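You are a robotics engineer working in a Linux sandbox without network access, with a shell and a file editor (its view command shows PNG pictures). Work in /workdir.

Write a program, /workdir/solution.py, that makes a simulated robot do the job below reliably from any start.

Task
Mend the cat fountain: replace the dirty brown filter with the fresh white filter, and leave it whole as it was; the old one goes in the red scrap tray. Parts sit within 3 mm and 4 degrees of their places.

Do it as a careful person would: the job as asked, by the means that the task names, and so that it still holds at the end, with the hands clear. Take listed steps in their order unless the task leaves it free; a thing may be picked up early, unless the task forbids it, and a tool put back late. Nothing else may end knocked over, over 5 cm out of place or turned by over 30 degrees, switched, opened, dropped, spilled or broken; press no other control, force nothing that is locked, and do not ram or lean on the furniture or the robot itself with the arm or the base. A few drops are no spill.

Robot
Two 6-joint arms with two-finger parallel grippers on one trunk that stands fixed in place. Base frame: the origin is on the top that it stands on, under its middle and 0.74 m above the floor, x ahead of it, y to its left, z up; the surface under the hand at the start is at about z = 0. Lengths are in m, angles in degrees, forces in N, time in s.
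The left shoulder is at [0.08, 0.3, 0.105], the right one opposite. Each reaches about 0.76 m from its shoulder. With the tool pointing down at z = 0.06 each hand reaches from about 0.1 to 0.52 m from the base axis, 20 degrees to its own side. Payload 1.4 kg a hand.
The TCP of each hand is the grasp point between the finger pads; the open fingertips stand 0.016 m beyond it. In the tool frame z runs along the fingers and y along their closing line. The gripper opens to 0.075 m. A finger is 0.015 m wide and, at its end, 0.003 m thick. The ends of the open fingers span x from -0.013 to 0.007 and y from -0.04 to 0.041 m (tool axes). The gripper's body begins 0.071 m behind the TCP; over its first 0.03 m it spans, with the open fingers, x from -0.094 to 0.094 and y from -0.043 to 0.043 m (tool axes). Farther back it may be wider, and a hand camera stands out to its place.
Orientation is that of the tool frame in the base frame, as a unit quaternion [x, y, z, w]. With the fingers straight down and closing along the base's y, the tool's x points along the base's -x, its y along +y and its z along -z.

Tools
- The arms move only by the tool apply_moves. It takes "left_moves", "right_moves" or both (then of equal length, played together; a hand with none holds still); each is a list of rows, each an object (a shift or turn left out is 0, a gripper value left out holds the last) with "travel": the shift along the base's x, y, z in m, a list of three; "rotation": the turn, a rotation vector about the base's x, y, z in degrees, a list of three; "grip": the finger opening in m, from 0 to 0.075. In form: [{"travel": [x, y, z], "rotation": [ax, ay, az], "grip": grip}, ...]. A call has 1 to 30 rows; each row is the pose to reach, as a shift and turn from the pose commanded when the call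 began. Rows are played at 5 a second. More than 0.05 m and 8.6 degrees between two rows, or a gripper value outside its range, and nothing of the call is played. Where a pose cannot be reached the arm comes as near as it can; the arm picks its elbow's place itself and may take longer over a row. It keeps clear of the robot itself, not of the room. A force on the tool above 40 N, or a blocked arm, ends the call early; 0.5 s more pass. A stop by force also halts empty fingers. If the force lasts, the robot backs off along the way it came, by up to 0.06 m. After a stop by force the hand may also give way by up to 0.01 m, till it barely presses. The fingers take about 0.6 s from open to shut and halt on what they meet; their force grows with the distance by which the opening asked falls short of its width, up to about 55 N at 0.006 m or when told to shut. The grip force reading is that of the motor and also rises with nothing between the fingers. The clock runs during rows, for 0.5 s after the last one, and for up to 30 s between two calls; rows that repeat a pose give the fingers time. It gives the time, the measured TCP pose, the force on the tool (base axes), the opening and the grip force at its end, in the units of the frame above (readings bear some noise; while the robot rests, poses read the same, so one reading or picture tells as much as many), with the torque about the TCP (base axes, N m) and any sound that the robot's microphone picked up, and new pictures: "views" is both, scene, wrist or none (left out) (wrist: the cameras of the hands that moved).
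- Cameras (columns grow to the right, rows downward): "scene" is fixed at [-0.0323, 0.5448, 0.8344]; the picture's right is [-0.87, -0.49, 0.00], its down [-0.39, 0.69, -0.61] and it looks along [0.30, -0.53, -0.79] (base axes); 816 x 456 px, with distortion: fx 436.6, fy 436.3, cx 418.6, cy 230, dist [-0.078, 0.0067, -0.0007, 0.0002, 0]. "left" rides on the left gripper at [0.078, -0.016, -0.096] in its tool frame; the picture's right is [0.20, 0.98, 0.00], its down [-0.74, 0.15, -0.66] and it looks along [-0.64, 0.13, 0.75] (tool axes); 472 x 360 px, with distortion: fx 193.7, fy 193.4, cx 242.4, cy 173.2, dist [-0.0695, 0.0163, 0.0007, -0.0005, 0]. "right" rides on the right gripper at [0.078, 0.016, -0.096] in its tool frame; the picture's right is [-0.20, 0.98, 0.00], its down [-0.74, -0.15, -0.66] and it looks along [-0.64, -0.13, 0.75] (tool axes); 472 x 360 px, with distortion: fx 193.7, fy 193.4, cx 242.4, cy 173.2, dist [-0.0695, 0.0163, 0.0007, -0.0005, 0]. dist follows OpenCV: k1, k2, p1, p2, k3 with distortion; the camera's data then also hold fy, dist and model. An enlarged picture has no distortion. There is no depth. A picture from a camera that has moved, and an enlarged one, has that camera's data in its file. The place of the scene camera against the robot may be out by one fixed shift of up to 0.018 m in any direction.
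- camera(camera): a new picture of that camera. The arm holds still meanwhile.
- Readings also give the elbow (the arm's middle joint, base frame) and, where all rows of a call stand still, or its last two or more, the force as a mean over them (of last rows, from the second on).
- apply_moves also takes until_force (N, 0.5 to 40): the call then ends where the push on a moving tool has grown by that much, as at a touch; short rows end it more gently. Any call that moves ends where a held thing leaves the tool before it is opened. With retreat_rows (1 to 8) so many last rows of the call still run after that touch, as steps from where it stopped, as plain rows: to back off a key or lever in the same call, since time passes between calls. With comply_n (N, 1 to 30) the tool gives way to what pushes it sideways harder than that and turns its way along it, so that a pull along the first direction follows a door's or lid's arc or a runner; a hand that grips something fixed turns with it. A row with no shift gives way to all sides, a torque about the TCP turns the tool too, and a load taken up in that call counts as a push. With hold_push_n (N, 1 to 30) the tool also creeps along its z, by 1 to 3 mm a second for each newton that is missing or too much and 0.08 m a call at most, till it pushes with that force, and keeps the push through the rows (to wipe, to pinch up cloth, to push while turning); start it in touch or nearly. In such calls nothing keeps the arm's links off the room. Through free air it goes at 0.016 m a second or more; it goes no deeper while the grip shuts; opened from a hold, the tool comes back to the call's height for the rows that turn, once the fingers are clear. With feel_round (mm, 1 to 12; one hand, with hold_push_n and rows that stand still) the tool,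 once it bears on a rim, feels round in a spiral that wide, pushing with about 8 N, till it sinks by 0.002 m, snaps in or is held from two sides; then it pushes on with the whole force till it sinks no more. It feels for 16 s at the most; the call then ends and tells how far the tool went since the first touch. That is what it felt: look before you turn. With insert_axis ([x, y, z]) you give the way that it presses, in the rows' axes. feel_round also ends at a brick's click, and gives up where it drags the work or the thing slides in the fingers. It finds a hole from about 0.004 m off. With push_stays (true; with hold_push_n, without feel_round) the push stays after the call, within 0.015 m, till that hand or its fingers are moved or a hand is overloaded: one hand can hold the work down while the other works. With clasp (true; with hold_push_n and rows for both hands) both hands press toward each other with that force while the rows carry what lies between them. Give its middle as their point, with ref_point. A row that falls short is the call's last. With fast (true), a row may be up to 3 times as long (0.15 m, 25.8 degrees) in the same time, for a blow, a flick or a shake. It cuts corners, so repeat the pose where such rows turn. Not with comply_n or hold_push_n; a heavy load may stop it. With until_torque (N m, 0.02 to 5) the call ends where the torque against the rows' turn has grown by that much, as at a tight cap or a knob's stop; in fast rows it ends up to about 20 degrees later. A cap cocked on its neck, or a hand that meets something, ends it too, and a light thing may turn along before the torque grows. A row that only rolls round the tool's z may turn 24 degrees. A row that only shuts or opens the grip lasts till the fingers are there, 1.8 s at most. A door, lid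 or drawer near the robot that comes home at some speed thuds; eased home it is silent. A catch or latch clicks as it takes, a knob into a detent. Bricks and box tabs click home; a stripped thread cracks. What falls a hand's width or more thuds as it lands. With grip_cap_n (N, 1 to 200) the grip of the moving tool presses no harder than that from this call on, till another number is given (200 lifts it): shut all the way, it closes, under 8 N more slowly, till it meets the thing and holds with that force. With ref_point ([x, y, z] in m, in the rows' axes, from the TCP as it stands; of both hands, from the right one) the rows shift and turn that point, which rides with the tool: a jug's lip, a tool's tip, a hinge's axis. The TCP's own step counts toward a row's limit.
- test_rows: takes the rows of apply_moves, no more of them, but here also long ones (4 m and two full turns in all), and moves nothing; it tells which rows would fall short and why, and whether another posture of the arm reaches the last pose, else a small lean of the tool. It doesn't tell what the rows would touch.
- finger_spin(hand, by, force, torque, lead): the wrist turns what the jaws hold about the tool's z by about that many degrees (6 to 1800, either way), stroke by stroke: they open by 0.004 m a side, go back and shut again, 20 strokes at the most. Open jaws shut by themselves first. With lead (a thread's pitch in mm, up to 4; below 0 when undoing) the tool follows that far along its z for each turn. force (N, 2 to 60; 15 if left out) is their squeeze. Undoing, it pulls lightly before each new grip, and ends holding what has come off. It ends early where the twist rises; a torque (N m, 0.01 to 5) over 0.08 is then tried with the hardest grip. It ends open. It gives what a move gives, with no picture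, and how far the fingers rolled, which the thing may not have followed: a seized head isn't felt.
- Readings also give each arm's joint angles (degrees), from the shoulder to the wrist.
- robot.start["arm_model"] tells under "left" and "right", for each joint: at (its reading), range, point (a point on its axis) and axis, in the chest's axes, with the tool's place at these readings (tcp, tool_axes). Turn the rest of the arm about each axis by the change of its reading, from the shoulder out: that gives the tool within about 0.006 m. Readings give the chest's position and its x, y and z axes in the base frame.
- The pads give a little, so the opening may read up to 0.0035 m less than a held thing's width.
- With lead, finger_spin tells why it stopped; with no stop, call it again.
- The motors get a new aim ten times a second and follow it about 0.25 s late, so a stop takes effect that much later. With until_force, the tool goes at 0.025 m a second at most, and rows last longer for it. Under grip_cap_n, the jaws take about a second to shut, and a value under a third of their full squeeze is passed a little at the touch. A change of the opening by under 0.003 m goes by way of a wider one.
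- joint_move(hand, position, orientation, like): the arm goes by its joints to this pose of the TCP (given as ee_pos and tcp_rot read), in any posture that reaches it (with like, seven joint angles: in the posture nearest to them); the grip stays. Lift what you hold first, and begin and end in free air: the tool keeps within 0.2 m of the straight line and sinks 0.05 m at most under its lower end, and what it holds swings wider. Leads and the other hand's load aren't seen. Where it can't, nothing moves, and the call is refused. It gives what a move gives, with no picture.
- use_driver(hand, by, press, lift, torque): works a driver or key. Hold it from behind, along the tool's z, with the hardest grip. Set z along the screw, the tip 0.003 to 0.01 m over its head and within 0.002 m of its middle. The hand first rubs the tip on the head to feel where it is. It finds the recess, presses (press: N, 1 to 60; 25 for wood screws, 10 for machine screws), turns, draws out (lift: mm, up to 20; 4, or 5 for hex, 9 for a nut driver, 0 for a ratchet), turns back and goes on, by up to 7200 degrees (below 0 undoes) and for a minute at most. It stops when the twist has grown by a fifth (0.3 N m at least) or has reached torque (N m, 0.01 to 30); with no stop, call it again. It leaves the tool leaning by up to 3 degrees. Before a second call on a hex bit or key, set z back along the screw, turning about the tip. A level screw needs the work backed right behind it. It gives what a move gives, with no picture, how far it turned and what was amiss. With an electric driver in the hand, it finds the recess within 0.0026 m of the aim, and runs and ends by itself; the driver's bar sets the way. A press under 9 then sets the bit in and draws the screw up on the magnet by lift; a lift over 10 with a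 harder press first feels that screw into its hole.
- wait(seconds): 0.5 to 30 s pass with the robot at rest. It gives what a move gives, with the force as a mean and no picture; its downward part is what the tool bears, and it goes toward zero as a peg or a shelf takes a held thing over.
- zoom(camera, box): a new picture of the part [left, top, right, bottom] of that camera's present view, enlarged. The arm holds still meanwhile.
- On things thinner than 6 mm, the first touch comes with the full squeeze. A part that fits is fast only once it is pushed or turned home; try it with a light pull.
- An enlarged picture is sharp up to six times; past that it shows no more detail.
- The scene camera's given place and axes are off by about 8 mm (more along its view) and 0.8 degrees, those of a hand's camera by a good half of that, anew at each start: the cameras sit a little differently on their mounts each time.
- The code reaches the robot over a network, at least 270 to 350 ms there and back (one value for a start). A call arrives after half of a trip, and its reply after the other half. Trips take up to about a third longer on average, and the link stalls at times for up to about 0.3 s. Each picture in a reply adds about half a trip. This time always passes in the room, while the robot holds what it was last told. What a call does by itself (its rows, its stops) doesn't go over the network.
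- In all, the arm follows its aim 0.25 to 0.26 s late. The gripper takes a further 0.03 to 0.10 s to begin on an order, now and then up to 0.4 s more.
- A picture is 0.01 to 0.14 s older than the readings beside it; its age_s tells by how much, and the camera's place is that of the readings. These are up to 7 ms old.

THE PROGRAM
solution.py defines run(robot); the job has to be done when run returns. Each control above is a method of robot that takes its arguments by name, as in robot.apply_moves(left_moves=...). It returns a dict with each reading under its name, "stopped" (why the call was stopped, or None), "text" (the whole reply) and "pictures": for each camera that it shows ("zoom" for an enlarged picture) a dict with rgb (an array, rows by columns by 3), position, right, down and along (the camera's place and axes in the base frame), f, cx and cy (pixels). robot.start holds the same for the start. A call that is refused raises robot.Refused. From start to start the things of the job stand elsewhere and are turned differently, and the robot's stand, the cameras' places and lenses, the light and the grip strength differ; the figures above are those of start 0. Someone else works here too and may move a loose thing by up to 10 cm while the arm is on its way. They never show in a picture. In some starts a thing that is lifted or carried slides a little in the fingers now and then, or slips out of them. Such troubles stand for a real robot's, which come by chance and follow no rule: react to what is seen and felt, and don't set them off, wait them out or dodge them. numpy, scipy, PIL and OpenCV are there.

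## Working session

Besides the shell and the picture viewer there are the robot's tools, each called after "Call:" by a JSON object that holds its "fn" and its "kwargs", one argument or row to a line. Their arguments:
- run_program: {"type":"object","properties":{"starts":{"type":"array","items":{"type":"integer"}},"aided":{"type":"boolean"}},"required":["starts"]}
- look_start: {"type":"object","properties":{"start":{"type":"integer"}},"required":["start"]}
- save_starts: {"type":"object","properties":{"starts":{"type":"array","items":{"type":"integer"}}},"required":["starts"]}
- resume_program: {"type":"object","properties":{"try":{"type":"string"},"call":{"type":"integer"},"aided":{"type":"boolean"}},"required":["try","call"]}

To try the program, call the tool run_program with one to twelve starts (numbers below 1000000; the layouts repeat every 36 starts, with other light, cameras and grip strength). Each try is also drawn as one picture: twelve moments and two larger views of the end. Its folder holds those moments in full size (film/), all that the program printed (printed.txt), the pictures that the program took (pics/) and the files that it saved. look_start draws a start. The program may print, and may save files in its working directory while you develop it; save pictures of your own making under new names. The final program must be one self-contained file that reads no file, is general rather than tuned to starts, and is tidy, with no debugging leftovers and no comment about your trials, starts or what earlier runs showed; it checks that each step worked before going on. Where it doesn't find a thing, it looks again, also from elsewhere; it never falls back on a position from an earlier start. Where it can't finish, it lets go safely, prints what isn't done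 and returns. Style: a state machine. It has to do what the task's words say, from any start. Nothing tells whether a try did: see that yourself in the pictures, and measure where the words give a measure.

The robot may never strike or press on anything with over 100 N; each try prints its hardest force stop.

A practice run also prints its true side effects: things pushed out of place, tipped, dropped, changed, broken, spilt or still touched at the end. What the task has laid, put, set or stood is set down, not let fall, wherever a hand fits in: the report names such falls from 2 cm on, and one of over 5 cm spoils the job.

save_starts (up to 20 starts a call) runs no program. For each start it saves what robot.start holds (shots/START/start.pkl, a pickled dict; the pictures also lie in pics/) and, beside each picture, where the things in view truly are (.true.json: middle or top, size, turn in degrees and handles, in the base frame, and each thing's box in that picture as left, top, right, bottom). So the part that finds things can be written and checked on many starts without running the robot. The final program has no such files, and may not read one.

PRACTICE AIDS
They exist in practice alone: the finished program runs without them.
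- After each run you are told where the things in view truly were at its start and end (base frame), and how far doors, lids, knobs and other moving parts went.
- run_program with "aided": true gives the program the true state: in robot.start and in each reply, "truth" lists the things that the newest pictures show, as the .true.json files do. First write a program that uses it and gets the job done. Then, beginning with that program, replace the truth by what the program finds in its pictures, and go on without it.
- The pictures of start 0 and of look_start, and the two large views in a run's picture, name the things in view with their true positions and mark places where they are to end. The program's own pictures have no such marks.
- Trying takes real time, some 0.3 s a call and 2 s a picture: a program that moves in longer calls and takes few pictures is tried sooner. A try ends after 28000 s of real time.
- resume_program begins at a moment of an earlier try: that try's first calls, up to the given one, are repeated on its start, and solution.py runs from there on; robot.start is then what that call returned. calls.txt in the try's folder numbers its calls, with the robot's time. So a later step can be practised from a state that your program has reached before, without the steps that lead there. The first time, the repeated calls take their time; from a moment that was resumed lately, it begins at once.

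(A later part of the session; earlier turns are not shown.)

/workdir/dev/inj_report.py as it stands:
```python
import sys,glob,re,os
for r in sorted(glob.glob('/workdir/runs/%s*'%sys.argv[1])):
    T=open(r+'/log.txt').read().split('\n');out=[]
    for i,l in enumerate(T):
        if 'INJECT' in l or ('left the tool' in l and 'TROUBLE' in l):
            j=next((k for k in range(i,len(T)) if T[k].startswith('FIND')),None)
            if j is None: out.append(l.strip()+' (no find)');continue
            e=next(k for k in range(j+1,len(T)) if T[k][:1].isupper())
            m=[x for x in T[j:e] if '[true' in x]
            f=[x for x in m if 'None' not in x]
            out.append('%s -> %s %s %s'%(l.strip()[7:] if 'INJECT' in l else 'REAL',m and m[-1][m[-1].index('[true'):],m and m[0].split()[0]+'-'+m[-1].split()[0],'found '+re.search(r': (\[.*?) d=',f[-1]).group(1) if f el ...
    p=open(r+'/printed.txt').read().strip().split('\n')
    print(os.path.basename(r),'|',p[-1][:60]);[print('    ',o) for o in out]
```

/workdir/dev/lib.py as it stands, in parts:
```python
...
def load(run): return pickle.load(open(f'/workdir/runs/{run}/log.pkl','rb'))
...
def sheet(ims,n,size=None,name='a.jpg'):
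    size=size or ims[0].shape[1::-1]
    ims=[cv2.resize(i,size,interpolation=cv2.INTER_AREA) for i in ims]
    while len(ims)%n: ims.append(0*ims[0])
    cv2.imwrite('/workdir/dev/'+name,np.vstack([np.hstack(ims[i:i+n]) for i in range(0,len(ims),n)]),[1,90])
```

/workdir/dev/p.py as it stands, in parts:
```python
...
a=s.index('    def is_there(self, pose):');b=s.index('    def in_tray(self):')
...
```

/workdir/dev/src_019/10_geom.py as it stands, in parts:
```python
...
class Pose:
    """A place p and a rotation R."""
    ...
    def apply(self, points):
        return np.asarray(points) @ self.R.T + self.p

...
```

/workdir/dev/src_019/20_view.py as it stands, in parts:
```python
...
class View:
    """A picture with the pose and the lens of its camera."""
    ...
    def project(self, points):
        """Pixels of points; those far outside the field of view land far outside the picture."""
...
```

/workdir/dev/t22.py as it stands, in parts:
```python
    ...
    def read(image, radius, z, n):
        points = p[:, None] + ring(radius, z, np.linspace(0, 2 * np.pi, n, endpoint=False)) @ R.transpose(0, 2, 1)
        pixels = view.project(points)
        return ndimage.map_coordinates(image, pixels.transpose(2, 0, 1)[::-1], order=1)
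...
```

Call:
{"fn": "run_program", "kwargs": {
  "starts": [0,1,2,3,4,5,6,7,9,10,11,13],
  "aided": true
}}

```text
start 0: the program ran to its end; ended at 219 s after 129 calls; force stops 0; side effects: none; picture: runs/021_start0/film.png
truly, at the start (base frame, m): fountain basin middle [0.285, -0.052, 0.063], turned -140.0 degrees; fresh white filter middle [0.374, -0.279, 0.013], turned -178.0 degrees; blue fountain dish middle [0.285, -0.052, 0.095], turned -140.0 degrees; daisy spout middle [0.285, -0.052, 0.13], turned -140.0 degrees; scrap tray top [0.267, 0.284, 0.004], turned -68.0 degrees; red scrap tray middle [0.267, 0.284, 0.013], turned -68.0 degrees; leaflet middle [0.622, 0.014, 0.133], turned -88.0 degrees; can of pet food middle [0.65, 0.58, 0.055], turned -82.0 degrees
truly, at the end (base frame, m): fountain basin middle [0.285, -0.052, 0.063], turned -140.0 degrees; fresh white filter middle [0.374, -0.279, 0.013], turned -178.0 degrees; blue fountain dish middle [0.285, -0.052, 0.095], turned -140.0 degrees; daisy spout middle [0.114, -0.588, 0.018], turned 84.0 degrees; scrap tray top [0.267, 0.284, 0.004], turned -68.0 degrees; red scrap tray middle [0.267, 0.284, 0.013], turned -68.0 degrees
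CARRY: the daisy slipped out of the fingers

start 1: the program ran to its end; ended at 535 s after 267 calls; force stops 0; side effects: none; picture: runs/021_start1/film.png
truly, at the start (base frame, m): fountain basin middle [0.306, -0.006, 0.063], turned -64.0 degrees; fresh white filter middle [0.26, -0.307, 0.013], turned 177.0 degrees; blue fountain dish middle [0.306, -0.006, 0.095], turned -64.0 degrees; daisy spout middle [0.306, -0.006, 0.13], turned -64.0 degrees; scrap tray top [0.326, 0.287, 0.004], turned -93.0 degrees; red scrap tray middle [0.326, 0.287, 0.013], turned -93.0 degrees; leaflet middle [0.634, 0.024, 0.133], turned -90.0 degrees; can of pet food middle [0.65, 0.58, 0.055], turned -82.0 degrees
truly, at the end (base frame, m): fountain basin middle [0.306, -0.006, 0.063], turned -65.0 degrees; fresh white filter middle [0.26, -0.307, 0.013], turned 177.0 degrees; blue fountain dish middle [0.306, -0.006, 0.095], turned -65.0 degrees; daisy spout middle [-0.005, -0.645, 0.018], turned -165.0 degrees; scrap tray top [0.326, 0.288, 0.004], turned -94.0 degrees; red scrap tray middle [0.326, 0.288, 0.013], turned -94.0 degrees
CARRY: the daisy slipped out of the fingers
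PICK_UP: neither arm can turn the daisy over
TURN_OVER: the right arm was stopped (it fell short)
FIND: the daisy is nowhere to be seen
FIND: the daisy is nowhere to be seen
Not done: daisy aside; dish aside; dirty filter into the tray; fresh filter onto the pipe; dish onto the pipe; daisy onto the pipe

start 2: the program ran to its end; ended at 223 s after 130 calls; force stops 0; side effects: none; picture: runs/021_start2/film.png
truly, at the start (base frame, m): fountain basin middle [0.235, 0.0, 0.063], turned -84.0 degrees; fresh white filter middle [0.397, -0.202, 0.013], turned -127.0 degrees; blue fountain dish middle [0.235, 0.0, 0.095], turned -84.0 degrees; daisy spout middle [0.235, 0.0, 0.13], turned -84.0 degrees; scrap tray top [0.262, 0.26, 0.004], turned -56.0 degrees; red scrap tray middle [0.262, 0.26, 0.013], turned -56.0 degrees; leaflet middle [0.609, 0.079, 0.133], turned -90.0 degrees; can of pet food middle [0.65, 0.58, 0.055], turned -82.0 degrees
truly, at the end (base frame, m): fountain basin middle [0.235, 0.0, 0.063], turned -84.0 degrees; fresh white filter middle [0.397, -0.202, 0.013], turned -127.0 degrees; blue fountain dish middle [0.235, 0.0, 0.095], turned -84.0 degrees; daisy spout middle [0.312, 0.456, 0.018], turned 14.0 degrees; scrap tray top [0.262, 0.26, 0.004], turned -56.0 degrees; red scrap tray middle [0.262, 0.26, 0.013], turned -56.0 degrees; can of pet food middle [0.65, 0.58, 0.055], turned -82.0 degrees
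CARRY: the daisy slipped out of the fingers

start 3: the program ran to its end; ended at 154 s after 84 calls; force stops 0; side effects: none; picture: runs/021_start3/film.png
truly, at the start (base frame, m): fountain basin middle [0.298, 0.027, 0.063], turned -97.0 degrees; fresh white filter middle [0.294, -0.253, 0.013], turned -120.0 degrees; blue fountain dish middle [0.298, 0.027, 0.095], turned -97.0 degrees; daisy spout middle [0.298, 0.027, 0.13], turned -97.0 degrees; scrap tray top [0.365, 0.263, 0.004], turned -95.0 degrees; red scrap tray middle [0.365, 0.263, 0.013], turned -95.0 degrees; leaflet middle [0.604, -0.009, 0.133], turned -95.0 degrees; can of pet food middle [0.65, 0.58, 0.055], turned -82.0 degrees
truly, at the end (base frame, m): fountain basin middle [0.298, 0.027, 0.063], turned -97.0 degrees; fresh white filter middle [0.294, -0.253, 0.013], turned -120.0 degrees; blue fountain dish middle [0.298, 0.027, 0.095], turned -97.0 degrees; daisy spout middle [0.2, 0.242, 0.018], turned -66.0 degrees; scrap tray top [0.365, 0.263, 0.004], turned -95.0 degrees; red scrap tray middle [0.365, 0.263, 0.013], turned -95.0 degrees
CARRY: the daisy slipped out of the fingers

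start 4: the program ran to its end; ended at 164 s after 91 calls; force stops 0; side effects: none; picture: runs/021_start4/film.png
truly, at the start (base frame, m): fountain basin middle [0.229, -0.016, 0.063], turned -136.0 degrees; fresh white filter middle [0.261, -0.299, 0.013], turned 50.0 degrees; blue fountain dish middle [0.229, -0.016, 0.095], turned -136.0 degrees; daisy spout middle [0.229, -0.016, 0.13], turned -136.0 degrees; scrap tray top [0.261, 0.296, 0.004], turned -115.0 degrees; red scrap tray middle [0.261, 0.296, 0.013], turned -115.0 degrees; leaflet middle [0.523, -0.132, 0.133], turned -86.0 degrees; can of pet food middle [0.65, 0.58, 0.055], turned -82.0 degrees
truly, at the end (base frame, m): fountain basin middle [0.229, -0.016, 0.063], turned -136.0 degrees; fresh white filter middle [0.261, -0.299, 0.013], turned 50.0 degrees; blue fountain dish middle [0.229, -0.016, 0.095], turned -136.0 degrees; daisy spout middle [0.197, -0.201, 0.018], turned -169.0 degrees; scrap tray top [0.261, 0.296, 0.004], turned -115.0 degrees; leaflet middle [0.523, -0.132, 0.133], turned -86.0 degrees
CARRY: the daisy slipped out of the fingers

start 5: the program ran to its end; ended at 129 s after 78 calls; force stops 0; side effects: none; picture: runs/021_start5/film.png
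truly, at the start (base frame, m): fountain basin middle [0.255, -0.065, 0.063], turned -85.0 degrees; fresh white filter middle [0.285, -0.424, 0.013], turned 66.0 degrees; blue fountain dish middle [0.255, -0.065, 0.095], turned -85.0 degrees; daisy spout middle [0.255, -0.065, 0.13], turned -85.0 degrees; scrap tray top [0.296, 0.152, 0.004], turned -95.0 degrees; leaflet middle [0.526, -0.139, 0.133], turned -88.0 degrees; red scrap tray middle [0.296, 0.152, 0.013], turned -95.0 degrees
truly, at the end (base frame, m): fountain basin middle [0.255, -0.065, 0.063], turned -85.0 degrees; fresh white filter middle [0.285, -0.424, 0.013], turned 66.0 degrees; blue fountain dish middle [0.255, -0.065, 0.095], turned -85.0 degrees; daisy spout middle [0.313, -0.218, 0.018], turned -119.0 degrees; scrap tray top [0.296, 0.152, 0.004], turned -95.0 degrees; red scrap tray middle [0.296, 0.152, 0.013], turned -95.0 degrees; leaflet middle [0.526, -0.139, 0.133], turned -88.0 degrees
CARRY: the daisy slipped out of the fingers

start 6: the program ran to its end; ended at 241 s after 136 calls; force stops 0; side effects: none; picture: runs/021_start6/film.png
truly, at the start (base frame, m): fountain basin middle [0.238, -0.059, 0.063], turned -70.0 degrees; fresh white filter middle [0.28, -0.316, 0.013], turned 145.0 degrees; blue fountain dish middle [0.238, -0.059, 0.095], turned -70.0 degrees; daisy spout middle [0.238, -0.059, 0.13], turned -70.0 degrees; scrap tray top [0.272, 0.274, 0.004], turned -115.0 degrees; red scrap tray middle [0.272, 0.274, 0.013], turned -115.0 degrees; leaflet middle [0.552, 0.117, 0.133], turned -80.0 degrees; can of pet food middle [0.65, 0.58, 0.055], turned -82.0 degrees
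truly, at the end (base frame, m): fountain basin middle [0.238, -0.059, 0.063], turned -70.0 degrees; fresh white filter middle [0.28, -0.316, 0.013], turned 145.0 degrees; blue fountain dish middle [0.238, -0.059, 0.095], turned -70.0 degrees; daisy spout middle [0.064, -0.598, 0.018], turned 136.0 degrees; scrap tray top [0.272, 0.274, 0.004], turned -115.0 degrees; red scrap tray middle [0.272, 0.274, 0.013], turned -115.0 degrees; leaflet middle [0.552, 0.117, 0.133], turned -80.0 degrees
CARRY: the daisy slipped out of the fingers

start 7: the program ran to its end; ended at 293 s after 163 calls; force stops 1, the hardest at 40 N; side effects: none; picture: runs/021_start7/film.png
truly, at the start (base frame, m): fountain basin middle [0.231, -0.033, 0.063], turned -84.0 degrees; fresh white filter middle [0.304, -0.261, 0.013], turned 76.0 degrees; blue fountain dish middle [0.231, -0.033, 0.095], turned -84.0 degrees; daisy spout middle [0.231, -0.033, 0.13], turned -84.0 degrees; scrap tray top [0.294, 0.297, 0.004], turned -120.0 degrees; red scrap tray middle [0.294, 0.297, 0.013], turned -120.0 degrees; leaflet middle [0.598, -0.006, 0.133], turned -83.0 degrees; can of pet food middle [0.65, 0.58, 0.055], turned -82.0 degrees
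truly, at the end (base frame, m): fountain basin middle [0.231, -0.032, 0.063], turned -84.0 degrees; fresh white filter middle [0.304, -0.261, 0.013], turned 76.0 degrees; blue fountain dish middle [0.231, -0.031, 0.095], turned -84.0 degrees; daisy spout middle [0.217, -0.165, 0.018], turned -128.0 degrees; scrap tray top [0.294, 0.297, 0.004], turned -120.0 degrees; red scrap tray middle [0.294, 0.297, 0.013], turned -120.0 degrees
CARRY: the daisy slipped out of the fingers
GRASP: the hand met something over the daisy
GRASP: the hand met something over the daisy
FIND: the right arm was stopped (stopped in row 1 (right hand): the force on the tool passed its limit at 40 N (the readings are from after the stop); the commanded pose is now the measured one)
GRASP: the hand met something over the daisy
Not done: daisy aside; dish aside; dirty filter into the tray; fresh filter onto the pipe; dish onto the pipe; daisy onto the pipe

start 9: the program ran to its end; ended at 210 s after 134 calls; force stops 0; side effects: none; picture: runs/021_start9/film.png
truly, at the start (base frame, m): fountain basin middle [0.28, -0.06, 0.063], turned -46.0 degrees; fresh white filter middle [0.264, -0.339, 0.013], turned 99.0 degrees; blue fountain dish middle [0.28, -0.06, 0.095], turned -46.0 degrees; daisy spout middle [0.28, -0.06, 0.13], turned -46.0 degrees; scrap tray top [0.265, 0.231, 0.004], turned -86.0 degrees; red scrap tray middle [0.265, 0.231, 0.013], turned -86.0 degrees; leaflet middle [0.587, -0.052, 0.133], turned -92.0 degrees; can of pet food middle [0.65, 0.53, 0.055], turned -82.0 degrees
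truly, at the end (base frame, m): fountain basin middle [0.28, -0.06, 0.063], turned -46.0 degrees; fresh white filter middle [0.263, -0.34, 0.013], turned 99.0 degrees; blue fountain dish middle [0.28, -0.06, 0.095], turned -46.0 degrees; daisy spout middle [0.353, -0.458, 0.018], turned -57.0 degrees; scrap tray top [0.265, 0.231, 0.004], turned -86.0 degrees; red scrap tray middle [0.265, 0.231, 0.013], turned -86.0 degrees
CARRY: the daisy slipped out of the fingers

start 10: the program ran to its end; ended at 139 s after 80 calls; force stops 0; side effects: none; picture: runs/021_start10/film.png
truly, at the start (base frame, m): fountain basin middle [0.296, 0.016, 0.063], turned -64.0 degrees; fresh white filter middle [0.27, -0.285, 0.013], turned -35.0 degrees; blue fountain dish middle [0.296, 0.016, 0.095], turned -64.0 degrees; daisy spout middle [0.296, 0.016, 0.13], turned -64.0 degrees; scrap tray top [0.257, 0.345, 0.004], turned -103.0 degrees; red scrap tray middle [0.257, 0.345, 0.013], turned -103.0 degrees; leaflet middle [0.579, -0.059, 0.133], turned -88.0 degrees; can of pet food middle [0.65, 0.63, 0.055], turned -82.0 degrees
truly, at the end (base frame, m): fountain basin middle [0.296, 0.016, 0.063], turned -64.0 degrees; fresh white filter middle [0.27, -0.285, 0.013], turned -35.0 degrees; blue fountain dish middle [0.296, 0.016, 0.095], turned -64.0 degrees; daisy spout middle [0.278, 0.198, 0.018], turned -120.0 degrees; scrap tray top [0.257, 0.345, 0.004], turned -103.0 degrees; red scrap tray middle [0.257, 0.345, 0.013], turned -103.0 degrees; leaflet middle [0.579, -0.059, 0.133], turned -88.0 degrees
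CARRY: the daisy slipped out of the fingers

start 11: the program ran to its end; ended at 626 s after 268 calls; force stops 0; side effects: fountain daisy on the floor; picture: runs/021_start11/film.png
truly, at the start (base frame, m): fountain basin middle [0.267, -0.004, 0.063], turned -71.0 degrees; fresh white filter middle [0.37, -0.262, 0.013], turned 113.0 degrees; blue fountain dish middle [0.267, -0.004, 0.095], turned -71.0 degrees; daisy spout middle [0.267, -0.004, 0.13], turned -71.0 degrees; scrap tray top [0.34, 0.283, 0.004], turned -90.0 degrees; red scrap tray middle [0.34, 0.283, 0.013], turned -90.0 degrees; leaflet middle [0.607, -0.102, 0.133], turned -84.0 degrees; can of pet food middle [0.65, 0.58, 0.055], turned -82.0 degrees
truly, at the end (base frame, m): fountain basin middle [0.267, -0.004, 0.063], turned -71.0 degrees; fresh white filter middle [0.37, -0.262, 0.013], turned 113.0 degrees; blue fountain dish middle [0.267, -0.004, 0.095], turned -71.0 degrees; scrap tray top [0.34, 0.283, 0.004], turned -90.0 degrees; red scrap tray middle [0.34, 0.283, 0.013], turned -90.0 degrees; leaflet middle [0.607, -0.102, 0.133], turned -84.0 degrees
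CARRY: the daisy slipped out of the fingers
FIND: the daisy is nowhere to be seen
FIND: the daisy is nowhere to be seen
FIND: the daisy is nowhere to be seen
FIND: the daisy is nowhere to be seen
Not done: daisy aside; dish aside; dirty filter into the tray; fresh filter onto the pipe; dish onto the pipe; daisy onto the pipe

start 13: the program ran to its end; ended at 242 s after 139 calls; force stops 0; side effects: none; picture: runs/021_start13/film.png
truly, at the start (base frame, m): fountain basin middle [0.341, 0.009, 0.063], turned -59.0 degrees; fresh white filter middle [0.252, -0.223, 0.013], turned -69.0 degrees; blue fountain dish middle [0.341, 0.009, 0.095], turned -59.0 degrees; daisy spout middle [0.341, 0.009, 0.13], turned -59.0 degrees; scrap tray top [0.275, 0.26, 0.004], turned -102.0 degrees; red scrap tray middle [0.275, 0.26, 0.013], turned -102.0 degrees; leaflet middle [0.615, 0.083, 0.133], turned -87.0 degrees; can of pet food middle [0.65, 0.58, 0.055], turned -82.0 degrees
truly, at the end (base frame, m): fountain basin middle [0.341, 0.009, 0.063], turned -59.0 degrees; fresh white filter middle [0.252, -0.223, 0.013], turned -69.0 degrees; blue fountain dish middle [0.341, 0.009, 0.095], turned -59.0 degrees; daisy spout middle [0.064, 0.592, 0.018], turned -48.0 degrees; scrap tray top [0.275, 0.26, 0.004], turned -102.0 degrees; red scrap tray middle [0.275, 0.26, 0.013], turned -102.0 degrees
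CARRY: the daisy slipped out of the fingers
```

```bash
cd /workdir; python3 dev/inj_report.py 021 | grep -v "^021" | cut -c1-170; for s in 1 7; do echo == $s; sed -n '/INJECT/,$p' runs/021_start$s/log.txt | grep -v "None guess" | cut -c1-230 | head -42; done
```

```text
     daisy d=0.128 -> [true [261, -125] z 79 tilt 16 yaw -160.0] #31-#35 found [ 269.5 -133.4   95.9] tilt 17.2 yaw -113.8
     daisy d=0.150 -> [true [134, 240] z -16 tilt 158 yaw -128.0] #30-#34 found [131.6 244.7  42.4] tilt 158.3 yaw 169.9
     daisy d=0.198 -> [true [278, 198] z 0 tilt 0 yaw -120.0] #32-#36 found [287.8 194.3   3.7] tilt 0.6 yaw 57.4
     daisy d=0.159 -> [true [223, -163] z 0 tilt 180 yaw 43.0] #33-#37 found [ 226.4 -169.    38.7] tilt 179.5 yaw 33.5
     daisy d=0.165 -> [true [270, 300] z 4 tilt 0 yaw -136.0] #30-#34 found [276.9 300.3  13.7] tilt 1.3 yaw 133.4
     daisy d=0.131 -> [true [248, 65] z 89 tilt 0 yaw -70.0] #33-#37 found [244.9  70.4  91. ] tilt 0.3 yaw 109.9
     daisy d=0.158 -> [true [200, 242] z 0 tilt 0 yaw -66.0] #31-#35 found [198.4 245.7   5.7] tilt 0.7 yaw 114.5
     daisy d=0.150 -> [true [197, -201] z 0 tilt 0 yaw -169.0] #35-#39 found [ 191.  -208.2    3.2] tilt 0.7 yaw -125.0
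     daisy d=0.193 -> [true [313, -218] z 0 tilt 0 yaw -119.0] #32-#34 found [ 307.9 -230.3   -5.2] tilt 1.4 yaw -30.2
     daisy d=0.182 -> [true [257, -235] z 0 tilt 0 yaw -125.0] #36-#40 found [ 260.  -236.8    3.4] tilt 0.4 yaw -169.6
     daisy d=0.154 -> [true [217, -165] z 0 tilt 0 yaw -128.0] #35-#39 found [ 221.7 -168.1    4.4] tilt 0.6 yaw -125.6
     daisy d=0.167 -> [true [337, -344] z 0 tilt 0 yaw -38.0] #35-#37 found [ 332.8 -358.6   -4.7] tilt 2.0 yaw -83.9
== 1
  INJECT daisy d=0.150
   grip 0.0000 -> 0.0000
  TROUBLE Trouble('the daisy slipped out of the fingers')
FIND ('daisy', 'aside')  call 68 t=127
   grip 0.0475 -> 0.0480
   #34 r daisy~: [131.6 244.7  42.4] tilt 158.3 yaw 169.9 d=[-0.4 -3.3  6.4]  [true [134, 240] z -16 tilt 158 yaw -128.0]
PLAN ('daisy', 'aside')  call 77 t=146
PICK_UP ('daisy', 'aside')  call 77 t=146
   test: left hand would fall short: row 9, 10, 11, 16, 17, 18, 19, 20, 21, 22, 23, 24, 25 (row 9: the arm would meet the robot's body; short by 0.032 m and 5.0 degrees; another posture of the arm reaches the 
   test: left hand would fall short: row 9, 10, 11, 16, 17 (row 9: the arm would meet the robot's body; short by 0.032 m and 5.0 degrees; another posture of the arm reaches the last pose)
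   test: left hand would fall short: row 9, 10, 11, 16, 17, 18, 19, 20, 21, 22, 23, 24, 25 (row 9: the arm would meet the robot's body; short by 0.032 m and 5.0 degrees; another posture of the arm reaches the 
   test: left hand would fall short: row 9, 10, 11, 16, 17 (row 9: the arm would meet the robot's body; short by 0.032 m and 5.0 degrees; another posture of the arm reaches the last pose)
   test: left hand would fall short: row 8, 9, 10, 11, 12, 16, 17, 18, 19, 20, 21, 22, 23, 24, 25 (row 8: the arm would meet the robot's body; short by 0.021 m and 5.0 degrees; another posture of the arm reach
   test: left hand would fall short: row 8, 9, 10, 11, 12 (row 8: the arm would meet the robot's body; short by 0.021 m and 5.0 degrees; another posture of the arm reaches the last pose)
   test: left hand would fall short: row 8, 9, 10, 11, 12, 16, 17, 18, 19, 20, 21, 22, 23, 24, 25 (row 8: the arm would meet the robot's body; short by 0.021 m and 5.0 degrees; another posture of the arm reach
   test: left hand would fall short: row 8, 9, 10, 11, 12 (row 8: the arm would meet the robot's body; short by 0.021 m and 5.0 degrees; another posture of the arm reaches the last pose)
   turn plan left None
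   turn plan right None
   test: left hand would fall short: row 4, 9, 10, 11, 16, 17, 18, 19, 20, 21, 22, 23, 24, 25 (row 4: the arm can't take that pose from this posture; short by 0.017 m and 8.0 degrees; another posture of the ar
   test: left hand would fall short: row 4, 9, 10, 11, 16, 17 (row 4: the arm can't take that pose from this posture; short by 0.017 m and 8.0 degrees; another posture of the arm reaches the last pose)
   test: left hand would fall short: row 4, 9, 10, 11, 16, 17, 18, 19, 20, 21, 22, 23, 24, 25 (row 4: the arm can't take that pose from this posture; short by 0.017 m and 8.0 degrees; another posture of the ar
   test: left hand would fall short: row 4, 9, 10, 11, 16, 17 (row 4: the arm can't take that pose from this posture; short by 0.017 m and 8.0 degrees; another posture of the arm reaches the last pose)
   test: left hand would fall short: row 8, 9, 10, 11, 12, 16, 17, 18, 19, 20, 21, 22, 23, 24, 25 (row 8: the arm would meet the robot's body; short by 0.019 m and 4.0 degrees; another posture of the arm reach
   test: left hand would fall short: row 8, 9, 10, 11, 12 (row 8: the arm would meet the robot's body; short by 0.019 m and 4.0 degrees; another posture of the arm reaches the last pose)
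   test: left hand would fall short: row 8, 9, 10, 11, 12, 16, 17, 18, 19, 20, 21, 22, 23, 24, 25 (row 8: the arm would meet the robot's body; short by 0.019 m and 4.0 degrees; another posture of the arm reach
   test: left hand would fall short: row 8, 9, 10, 11, 12 (row 8: the arm would meet the robot's body; short by 0.019 m and 4.0 degrees; another posture of the arm reaches the last pose)
   turn plan left None
   test: right hand would fall short: row 5, 6, 7, 8, 9, 10, 11, 12, 13, 14, 15, 16 (row 5: the arm would meet the other arm; short by 0.092 m and 6.0 degrees; another posture of the arm reaches the last pose)
   test: right hand would fall short: row 5, 6, 7, 8, 9, 10, 11, 12, 13, 14, 15, 16 (row 5: the arm would meet the other arm; short by 0.092 m and 6.0 degrees; another posture of the arm reaches the last pose)
   test: right hand would fall short: row 5, 6, 7, 8, 9, 10, 11, 12, 13, 14, 15, 16 (row 5: the arm would meet the other arm; short by 0.092 m and 6.0 degrees; another posture of the arm reaches the last pose)
   test: right hand would fall short: row 5, 6, 7, 8, 9, 10, 11, 12, 13, 14, 15, 16 (row 5: the arm would meet the other arm; short by 0.092 m and 6.0 degrees; another posture of the arm reaches the last pose)
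   test: right hand would fall short: row 5, 6, 7, 8, 9, 11, 12, 13, 14, 15, 16 (row 5: the arm would meet the other arm; short by 0.074 m and 6.0 degrees; another posture of the arm reaches the last pose)
   test: right hand would fall short: row 5, 6, 7, 8, 9, 11, 12, 13, 14, 15, 16 (row 5: the arm would meet the other arm; short by 0.074 m and 6.0 degrees; another posture of the arm reaches the last pose)
   test: right hand would fall short: row 5, 6, 7, 8, 9, 11, 12, 13, 14, 15, 16 (row 5: the arm would meet the other arm; short by 0.074 m and 6.0 degrees; another posture of the arm reaches the last pose)
   test: right hand would fall short: row 5, 6, 7, 8, 9, 11, 12, 13, 14, 15, 16 (row 5: the arm would meet the other arm; short by 0.074 m and 6.0 degrees; another posture of the arm reaches the last pose)
   test: right hand would fall short: row 5, 6, 7, 8, 9, 11, 12, 13, 14, 15, 16 (row 5: the arm would meet the other arm; short by 0.054 m and 5.0 degrees; another posture of the arm reaches the last pose)
   test: right hand would fall short: row 5, 6, 7, 8, 9, 11, 12, 13, 14, 15 (row 5: the arm would meet the other arm; short by 0.054 m and 5.0 degrees; another posture of the arm reaches the last pose)
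   test: right hand would fall short: row 5, 6, 7, 8, 9, 11, 12, 13, 14, 15, 16 (row 5: the arm would meet the other arm; short by 0.054 m and 5.0 degrees; another posture of the arm reaches the last pose)
   test: right hand would fall short: row 5, 6, 7, 8, 9, 11, 12, 13, 14, 15 (row 5: the arm would meet the other arm; short by 0.054 m and 5.0 degrees; another posture of the arm reaches the last pose)
   test: right hand would fall short: row 5, 6, 7, 8, 9, 10, 11, 12, 13, 14, 15 (row 5: the arm would meet the other arm; short by 0.023 m and 2.0 degrees; another posture of the arm reaches the last pose)
   test: right hand would fall short: row 5, 6, 7, 8, 9, 10, 11, 12, 13, 14, 15 (row 5: the arm would meet the other arm; short by 0.023 m and 2.0 degrees; another posture of the arm reaches the last pose)
   test: right hand would fall short: row 5, 6, 7, 8, 9, 10, 11, 12, 13, 14, 15 (row 5: the arm would meet the other arm; short by 0.023 m and 2.0 degrees; another posture of the arm reaches the last pose)
== 7
  INJECT daisy d=0.154
   !! apply_moves None | heard: thud | thud
   grip 0.0000 -> 0.0000
  TROUBLE Trouble('the daisy slipped out of the fingers')
FIND ('daisy', 'aside')  call 82 t=147
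   grip 0.0475 -> 0.0471
   #39 l daisy~: [ 221.7 -168.1    4.4] tilt 0.6 yaw -125.6 d=[ 1.7 -0.1  4.4]  [true [217, -165] z 0 tilt 0 yaw -128.0]
PLAN ('daisy', 'aside')  call 91 t=166
   plan right ('lean 15', '[  64. -588.    0.] tilt 0.0 yaw 105.9', 'r 0.21 0.29')
APPROACH ('daisy', 'aside')  call 99 t=183
   #43 r daisy: [ 222.6 -162.2   -2.5] tilt 0.5 yaw -125.4 d=[ 0.9  5.9 -6.9]  [true [217, -165] z 0 tilt 0 yaw -128.0]
   plan right ('lean 15', '[  64. -588.    0.] tilt 0.0 yaw 105.1', 'r 0.21 0.29')
GRASP ('daisy', 'aside')  call 103 t=191
   lower r=0.21: True off [ 0.  -0.4  7.4] lags [0.3, 3.3, -0.5, -0.3, 0.2, 7.4]
  TROUBLE Trouble('the hand met something over the daisy')
FIND ('daisy', 'aside')  call 109 t=203
   grip 0.0475 -> 0.0476
   #44 r daisy: [ 224.2 -164.    -2.7] tilt 0.6 yaw -125.5 d=[ 1.6 -1.8 -0.2]  [true [217, -165] z 0 tilt 0 yaw -128.0]
PLAN ('daisy', 'aside')  call 112 t=208
   plan right ('lean 15', '[  60. -592.    0.] tilt 0.0 yaw 104.9', 'r 0.21 0.29')
APPROACH ('daisy', 'aside')  call 120 t=219
   #48 r daisy: [ 222.8 -161.9   -2.1] tilt 0.4 yaw -125.3 d=[-1.4  2.1  0.6]  [true [217, -165] z 0 tilt 0 yaw -128.0]
   plan right ('lean 15', '[  60. -592.    0.] tilt 0.0 yaw 104.3', 'r 0.21 0.29')
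GRASP ('daisy', 'aside')  call 124 t=228
   lower r=0.21: False off [-0.9 -2.3  4.9] lags [-1.5, -2.1, -1.4, -1.9, 4.9]
   #49 r daisy: [ 220.7 -161.1   -4.3] tilt 1.0 yaw -125.3 d=[-2.1  0.7 -2.1]  [true [217, -165] z 0 tilt 0 yaw -128.0]
   lower r=0.21: True off [ 1.  -2.6 28.1] lags [8.8]
  TROUBLE Trouble('the hand met something over the daisy')
FIND ('daisy', 'aside')  call 135 t=245
   !! apply_moves stopped in row 1 (right hand): the force on the tool passed its limit at 40 N (the readings are from after the stop); the commanded pose is now the measured one | stops so far: 1, the hardest at 40 N / stopped in
  TROUBLE Trouble('the right arm was stopped (stopped in row 1 (right hand): the force on the tool passed its limit at 40 N (the readings are from after the stop); the commanded pose is now the measured one)')
FIND ('daisy', 'aside')  call 136 t=246
   !! apply_moves None | stops so far: 1, the hardest at 40 N | None
   grip 0.0475 -> 0.0470
   !! apply_moves None | stops so far: 1, the hardest at 40 N | None
   #50 r daisy: [ 223.9 -163.8   -3.2] tilt 0.6 yaw -125.4 d=[ 3.2 -2.7  1.1]  [true [217, -165] z 0 tilt 0 yaw -128.0]
PLAN ('daisy', 'aside')  call 139 t=251
   !! apply_moves None | stops so far: 1, the hardest at 40 N | None
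   !! apply_moves None | stops so far: 1, the hardest at 40 N | None
   !! apply_moves None | stops so far: 1, the hardest at 40 N | None
   plan right ('lean 15', '[  60. -592.    0.] tilt 0.0 yaw 104.9', 'r 0.21 0.29')
APPROACH ('daisy', 'aside')  call 147 t=263
```

```bash
cd /workdir/dev; cat > t31.py <<'P'
exec(open('/workdir/dev/lib.py').read())
ims=[]
for n,side in ((0,'left'),(12,'left'),(21,'left'),(5,'right'),(14,'left'),(9,'right')):
    st=pickle.load(open(f'/workdir/shots/{n}/start.pkl','rb'));v=View(st['pictures']['scene'])
    T=Pose(st[side+'_ee_pos'],Rotation.from_quat(st[side+'_tcp_rot']).as_matrix())
    c=v.project(T.apply([[0,0,-0.06]]))[0];k=4;h=65
    M=np.array([[k,0,-k*(c[0]-h)],[0,k,-k*(c[1]-h)]],float)
    im=cv2.warpAffine(v.rgb[:,:,::-1].astype(np.uint8),M,(2*h*k,2*h*k),flags=cv2.INTER_CUBIC);im=(255*(im/255)**.55).astype(np.uint8)
    def line(P,col):
        u=v.project(T.apply(P))@M[:,:2].T+M[:,2];cv2.polylines(im,[np.round(u).astype(np.int32)],True,col,1)
    line([[-.048,-.09,-.071],[-.048,.09,-.071],[.048,.09,-.071],[.048,-.09,-.071]],(0,0,255))
    line([[-.094,-.043,-.071],[-.094,.043,-.071],[.094,.043,-.071],[.094,-.043,-.071]],(0,255,0))
    line([[0,-.04,.016],[0,.04,.016]],(255,255,0))
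    ims.append(im)
sheet(ims,3)
P
python3 t31.py
```

```text
(no output)
```

View /workdir/dev/a.jpg

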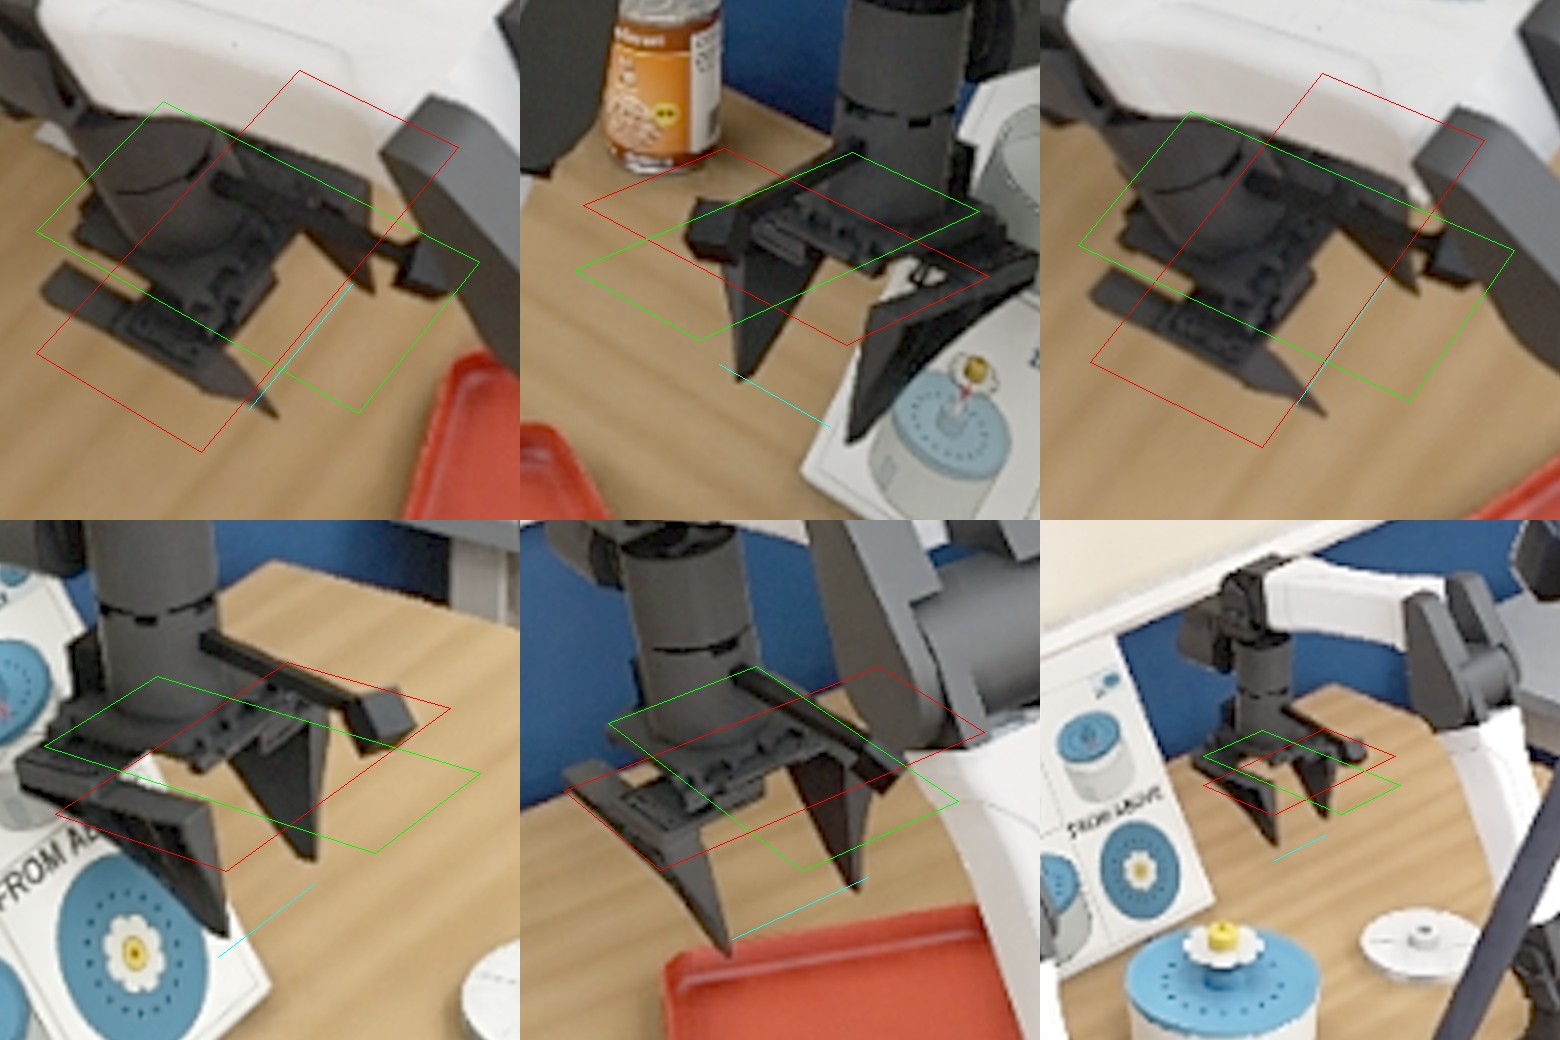

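```bash
cd /workdir; for s in 11 1; do echo == $s; sed -n '/INJECT/,$p' runs/021_start$s/log.txt | grep -v "None guess\|test:" | cut -c1-190 | sed -n '5,28p'; done; grep -m3 "None guess.*true" <(sed -n '/TURN_OVER/,$p' runs/021_start11/log.txt) | cut -c1-160
```

```text
== 11
   grip 0.0475 -> 0.0472
   #37 l daisy~: [ 226.4 -169.    38.7] tilt 179.5 yaw 33.5 d=[ 2.4 -1.   2.7]  [true [223, -163] z 0 tilt 180 yaw 43.0]
PLAN ('daisy', 'aside')  call 81 t=150
PICK_UP ('daisy', 'aside')  call 81 t=150
   turn plan right ('tool tilt 50', '[ 215.5 -207.5  176. ] tilt 179.5 yaw 33.5', '[ 112.  -584.    32.6] tilt 65.0 yaw -64.6')
   #38 r daisy: [ 226.3 -165.1   34. ] tilt 179.6 yaw -72.0 d=[-0.1  3.9 -4.7]  [true [223, -163] z 0 tilt 180 yaw 43.0]
   lower r=0.21: False off [0.6 1.3 0.3] lags [-2.2, 2.4, 0.3]
   grip 0.0000 -> 0.0245
TURN_OVER ('daisy', 'aside')  call 92 t=185
   lower r=0.29: True off [ 1.9 -2.2 56.8] lags [0.6, 5.5, 12.1]
   grip 0.0750 -> 0.0745
FIND ('daisy', 'aside')  call 102 t=213
   grip 0.0475 -> 0.0477
   #41 r daisy~: [  45.9 -662.4   37.9] tilt 179.3 yaw -101.5 d=[ 1.9 -2.4  1.9]  [true [51, -656] z 0 tilt 180 yaw 72.0]
PLAN ('daisy', 'aside')  call 108 t=226
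PICK_UP ('daisy', 'aside')  call 108 t=226
   turn plan right ('tool tilt 50', '[  32.9 -700.2  175.8] tilt 173.7 yaw -38.1', '[ 112.  -584.    32.6] tilt 65.0 yaw 175.4')
   #42 r daisy: [  53.5 -657.9   39.2] tilt 178.7 yaw 159.1 d=[7.6 4.5 1.3]  [true [51, -656] z 0 tilt 180 yaw 72.0]
   lower r=0.36: False off [ 0.4 -1.6  0. ] lags [0.5, -0.5, 0.0]
   grip 0.0000 -> 0.0249
TURN_OVER ('daisy', 'aside')  call 118 t=253
   lower r=0.29: True off [-1.3  0.1 56.8] lags [0.6, 6.2, 13.0]
   grip 0.0750 -> 0.0747
FIND ('daisy', 'aside')  call 128 t=281
== 1
   grip 0.0475 -> 0.0480
   #34 r daisy~: [131.6 244.7  42.4] tilt 158.3 yaw 169.9 d=[-0.4 -3.3  6.4]  [true [134, 240] z -16 tilt 158 yaw -128.0]
PLAN ('daisy', 'aside')  call 77 t=146
PICK_UP ('daisy', 'aside')  call 77 t=146
   turn plan left None
   turn plan right None
   turn plan left None
   turn plan right None
  TROUBLE Trouble('neither arm can turn the daisy over')
FIND ('daisy', 'aside')  call 129 t=213
   grip 0.0475 -> 0.0470
   #43 r daisy: [131.6 244.9  41.1] tilt 158.2 yaw 172.5 d=[ 0.   0.2 -1.3]  [true [134, 240] z -16 tilt 158 yaw -129.0]
PLAN ('daisy', 'aside')  call 138 t=251
PICK_UP ('daisy', 'aside')  call 138 t=251
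   turn plan left None
   turn plan right None
   turn plan left None
   turn plan right ('tool tilt 50', '[108.5 277.5 173.4] tilt 158.2 yaw 172.5', '[  72.  -588.    32.6] tilt 65.0 yaw -72.6')
   !! apply_moves None | right hand out of reach, approached as far as the arm can: row 15 (row 15: the arm would meet the other arm; short by 0.014 m and 3.0 degrees) | None
   #50 r daisy: [132.1 244.7  42. ] tilt 158.0 yaw 171.6 d=[ 0.5 -0.1  0.9]  [true [134, 240] z -16 tilt 158 yaw -129.0]
   lower r=0.54: False off [-0.4  0.4  6.5] lags [6.5, 6.7, 6.5]
   grip 0.0000 -> 0.0248
TURN_OVER ('daisy', 'aside')  call 198 t=352
   lower r=0.29: True off [ 0.5 -3.3 56.7] lags [0.7, 4.6, 12.3]
   #39 r daisy: None guess [ 112. -584.    0.]  [true [51, -656] z 0 tilt 180 yaw 72.0]
   #39 r daisy~: None guess [ 112. -584.    0.]  [true [51, -656] z 0 tilt 180 yaw 72.0]
   #43 r daisy: None guess [ 112. -584.    0.]  [true [53, -646] z 0 tilt 180 yaw 154.0]
```

View /workdir/runs/021_start11/film.png

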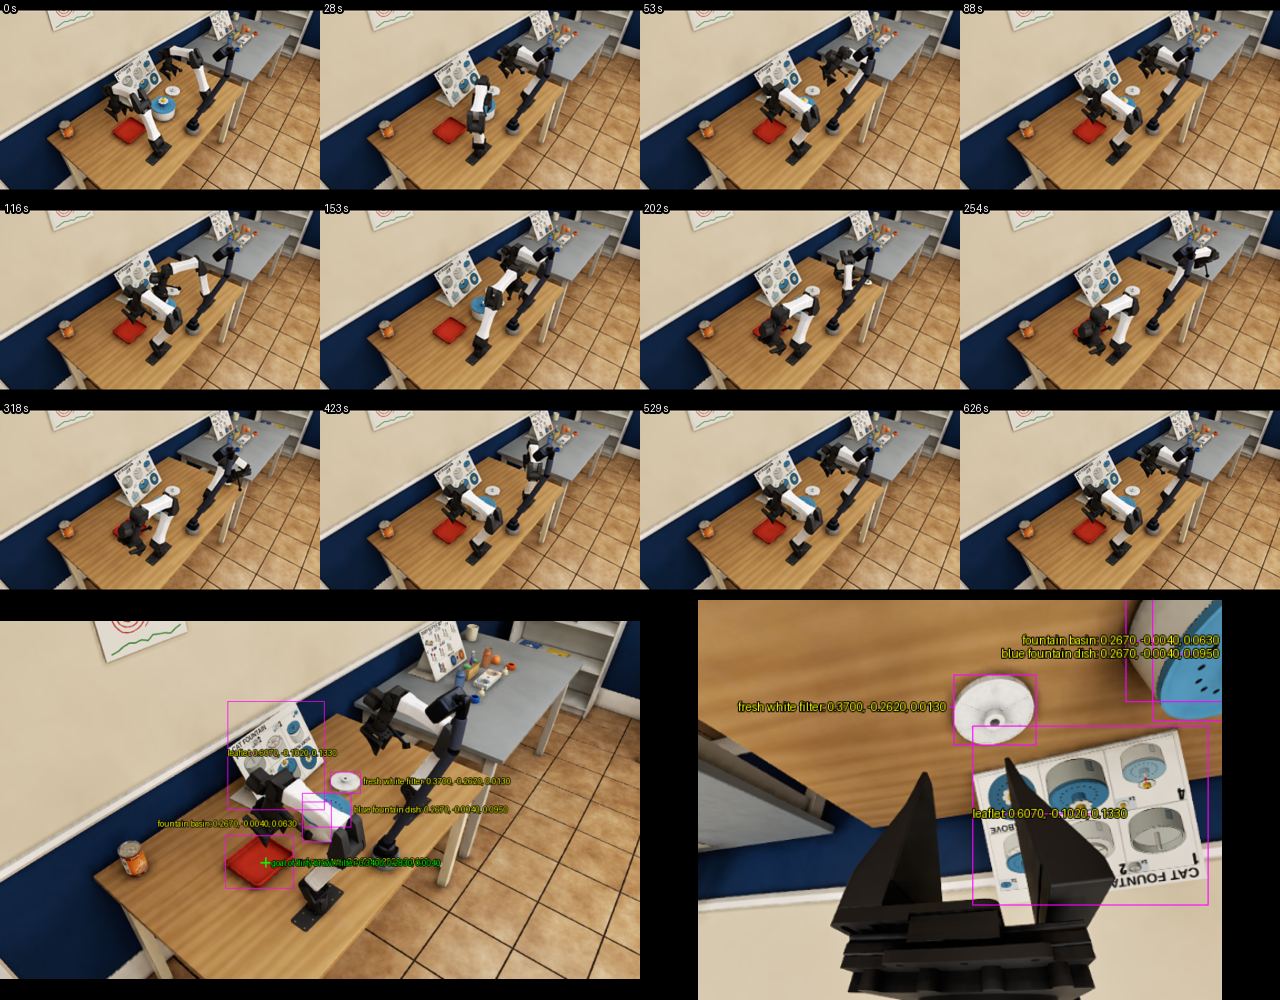

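```bash
cd /workdir; sed -n '90,103p' runs/021_start11/calls.txt | cut -c1-100; cat > solution.py <<'P'
import numpy as np
def run(robot):
    s=robot.start
    print({k:s[k] for k in s if k.startswith('right_')})
    r=robot.camera(camera='scene'); p=r['pictures']['scene']
    d=np.array(s['right_ee_pos'])+[0,0,0.03]-p['position']; z=d@p['along']
    u=p['cx']+p['f']*(d@p['right'])/z*0.97; v=p['cy']+p['f']*(d@p['down'])/z*0.97
    robot.zoom(camera='scene',box=[int(u-68),int(v-38),int(u+68),int(v+38)])
    r=robot.camera(camera='right')
    print([t for t in r['truth'] if 'daisy' in t['name']])
P
```

```text
90 179.1 s apply_moves
91 181.6 s apply_moves
92 184.8 s apply_moves
93 190.2 s apply_moves
94 192.8 s apply_moves
95 194.3 s apply_moves
96 195.7 s apply_moves
97 197.4 s apply_moves
98 198.7 s apply_moves
99 201.7 s apply_moves
100 204.4 s apply_moves
101 211.4 s apply_moves
102 212.7 s apply_moves
103 214.8 s apply_moves
```

Call:
{"fn": "resume_program", "kwargs": {
  "try": "021_start11",
  "call": 97,
  "aided": true
}}

```text
start 11: the program ran to its end; ended at 195 s after 3 calls; force stops 0; side effects: fountain daisy is still touched; picture: runs/022_start11/film.png
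truly, at the start (base frame, m): fountain basin middle [0.267, -0.004, 0.063], turned -71.0 degrees; fresh white filter middle [0.37, -0.262, 0.013], turned 113.0 degrees; blue fountain dish middle [0.267, -0.004, 0.095], turned -71.0 degrees; daisy spout middle [0.267, -0.004, 0.13], turned -71.0 degrees; scrap tray top [0.34, 0.283, 0.004], turned -90.0 degrees; red scrap tray middle [0.34, 0.283, 0.013], turned -90.0 degrees; leaflet middle [0.607, -0.102, 0.133], turned -84.0 degrees; can of pet food middle [0.65, 0.58, 0.055], turned -82.0 degrees
truly, at the end (base frame, m): fountain basin middle [0.267, -0.004, 0.063], turned -71.0 degrees; fresh white filter middle [0.37, -0.262, 0.013], turned 113.0 degrees; blue fountain dish middle [0.267, -0.004, 0.095], turned -71.0 degrees; daisy spout middle [0.102, -0.594, 0.074], turned -101.0 degrees; scrap tray top [0.34, 0.283, 0.004], turned -90.0 degrees; red scrap tray middle [0.34, 0.283, 0.013], turned -90.0 degrees
{'right_ee_pos': [0.1156, -0.5845, 0.0607], 'right_tcp_rot': [-0.284, 0.795, -0.18, -0.505], 'right_ft_force': [0.8, 3.1, 9.2], 'right_torque': [0.66, -0.76, 0.26], 'right_gripper_width': 0.0243, 'right_grasp_force': 58.8, 'right_joint angles': [-43.6, 19.9, 0.0, 132.7, 42.2, 153.9, -73.6], 'right_elbow': [0.137, -0.3764, 0.3532]}
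[{'name': 'daisy spout', 'centre': [0.102, -0.594, 0.074], 'size': [0.07, 0.07, 0.036], 'yaw': -101.0, 'tilt': 65, 'foot_top_z': [0.026, 0.121]}]
```

```bash
cd /workdir; ls runs/022_start11/pics; python3 -c "
import cv2,glob,numpy as np
f=sorted(glob.glob('runs/022_start11/pics/*.png'));ims=[cv2.imread(x) for x in f if 'zoom' in x]+[cv2.imread([x for x in f if 'right' in x][-1])]
cv2.imwrite('dev/a.jpg',np.hstack([cv2.resize(i,(i.shape[1]*456//i.shape[0],456)) for i in ims]))"
```

```text
123_scene.json
123_scene.png
124_zoom.json
124_zoom.png
125_right.json
125_right.png
```

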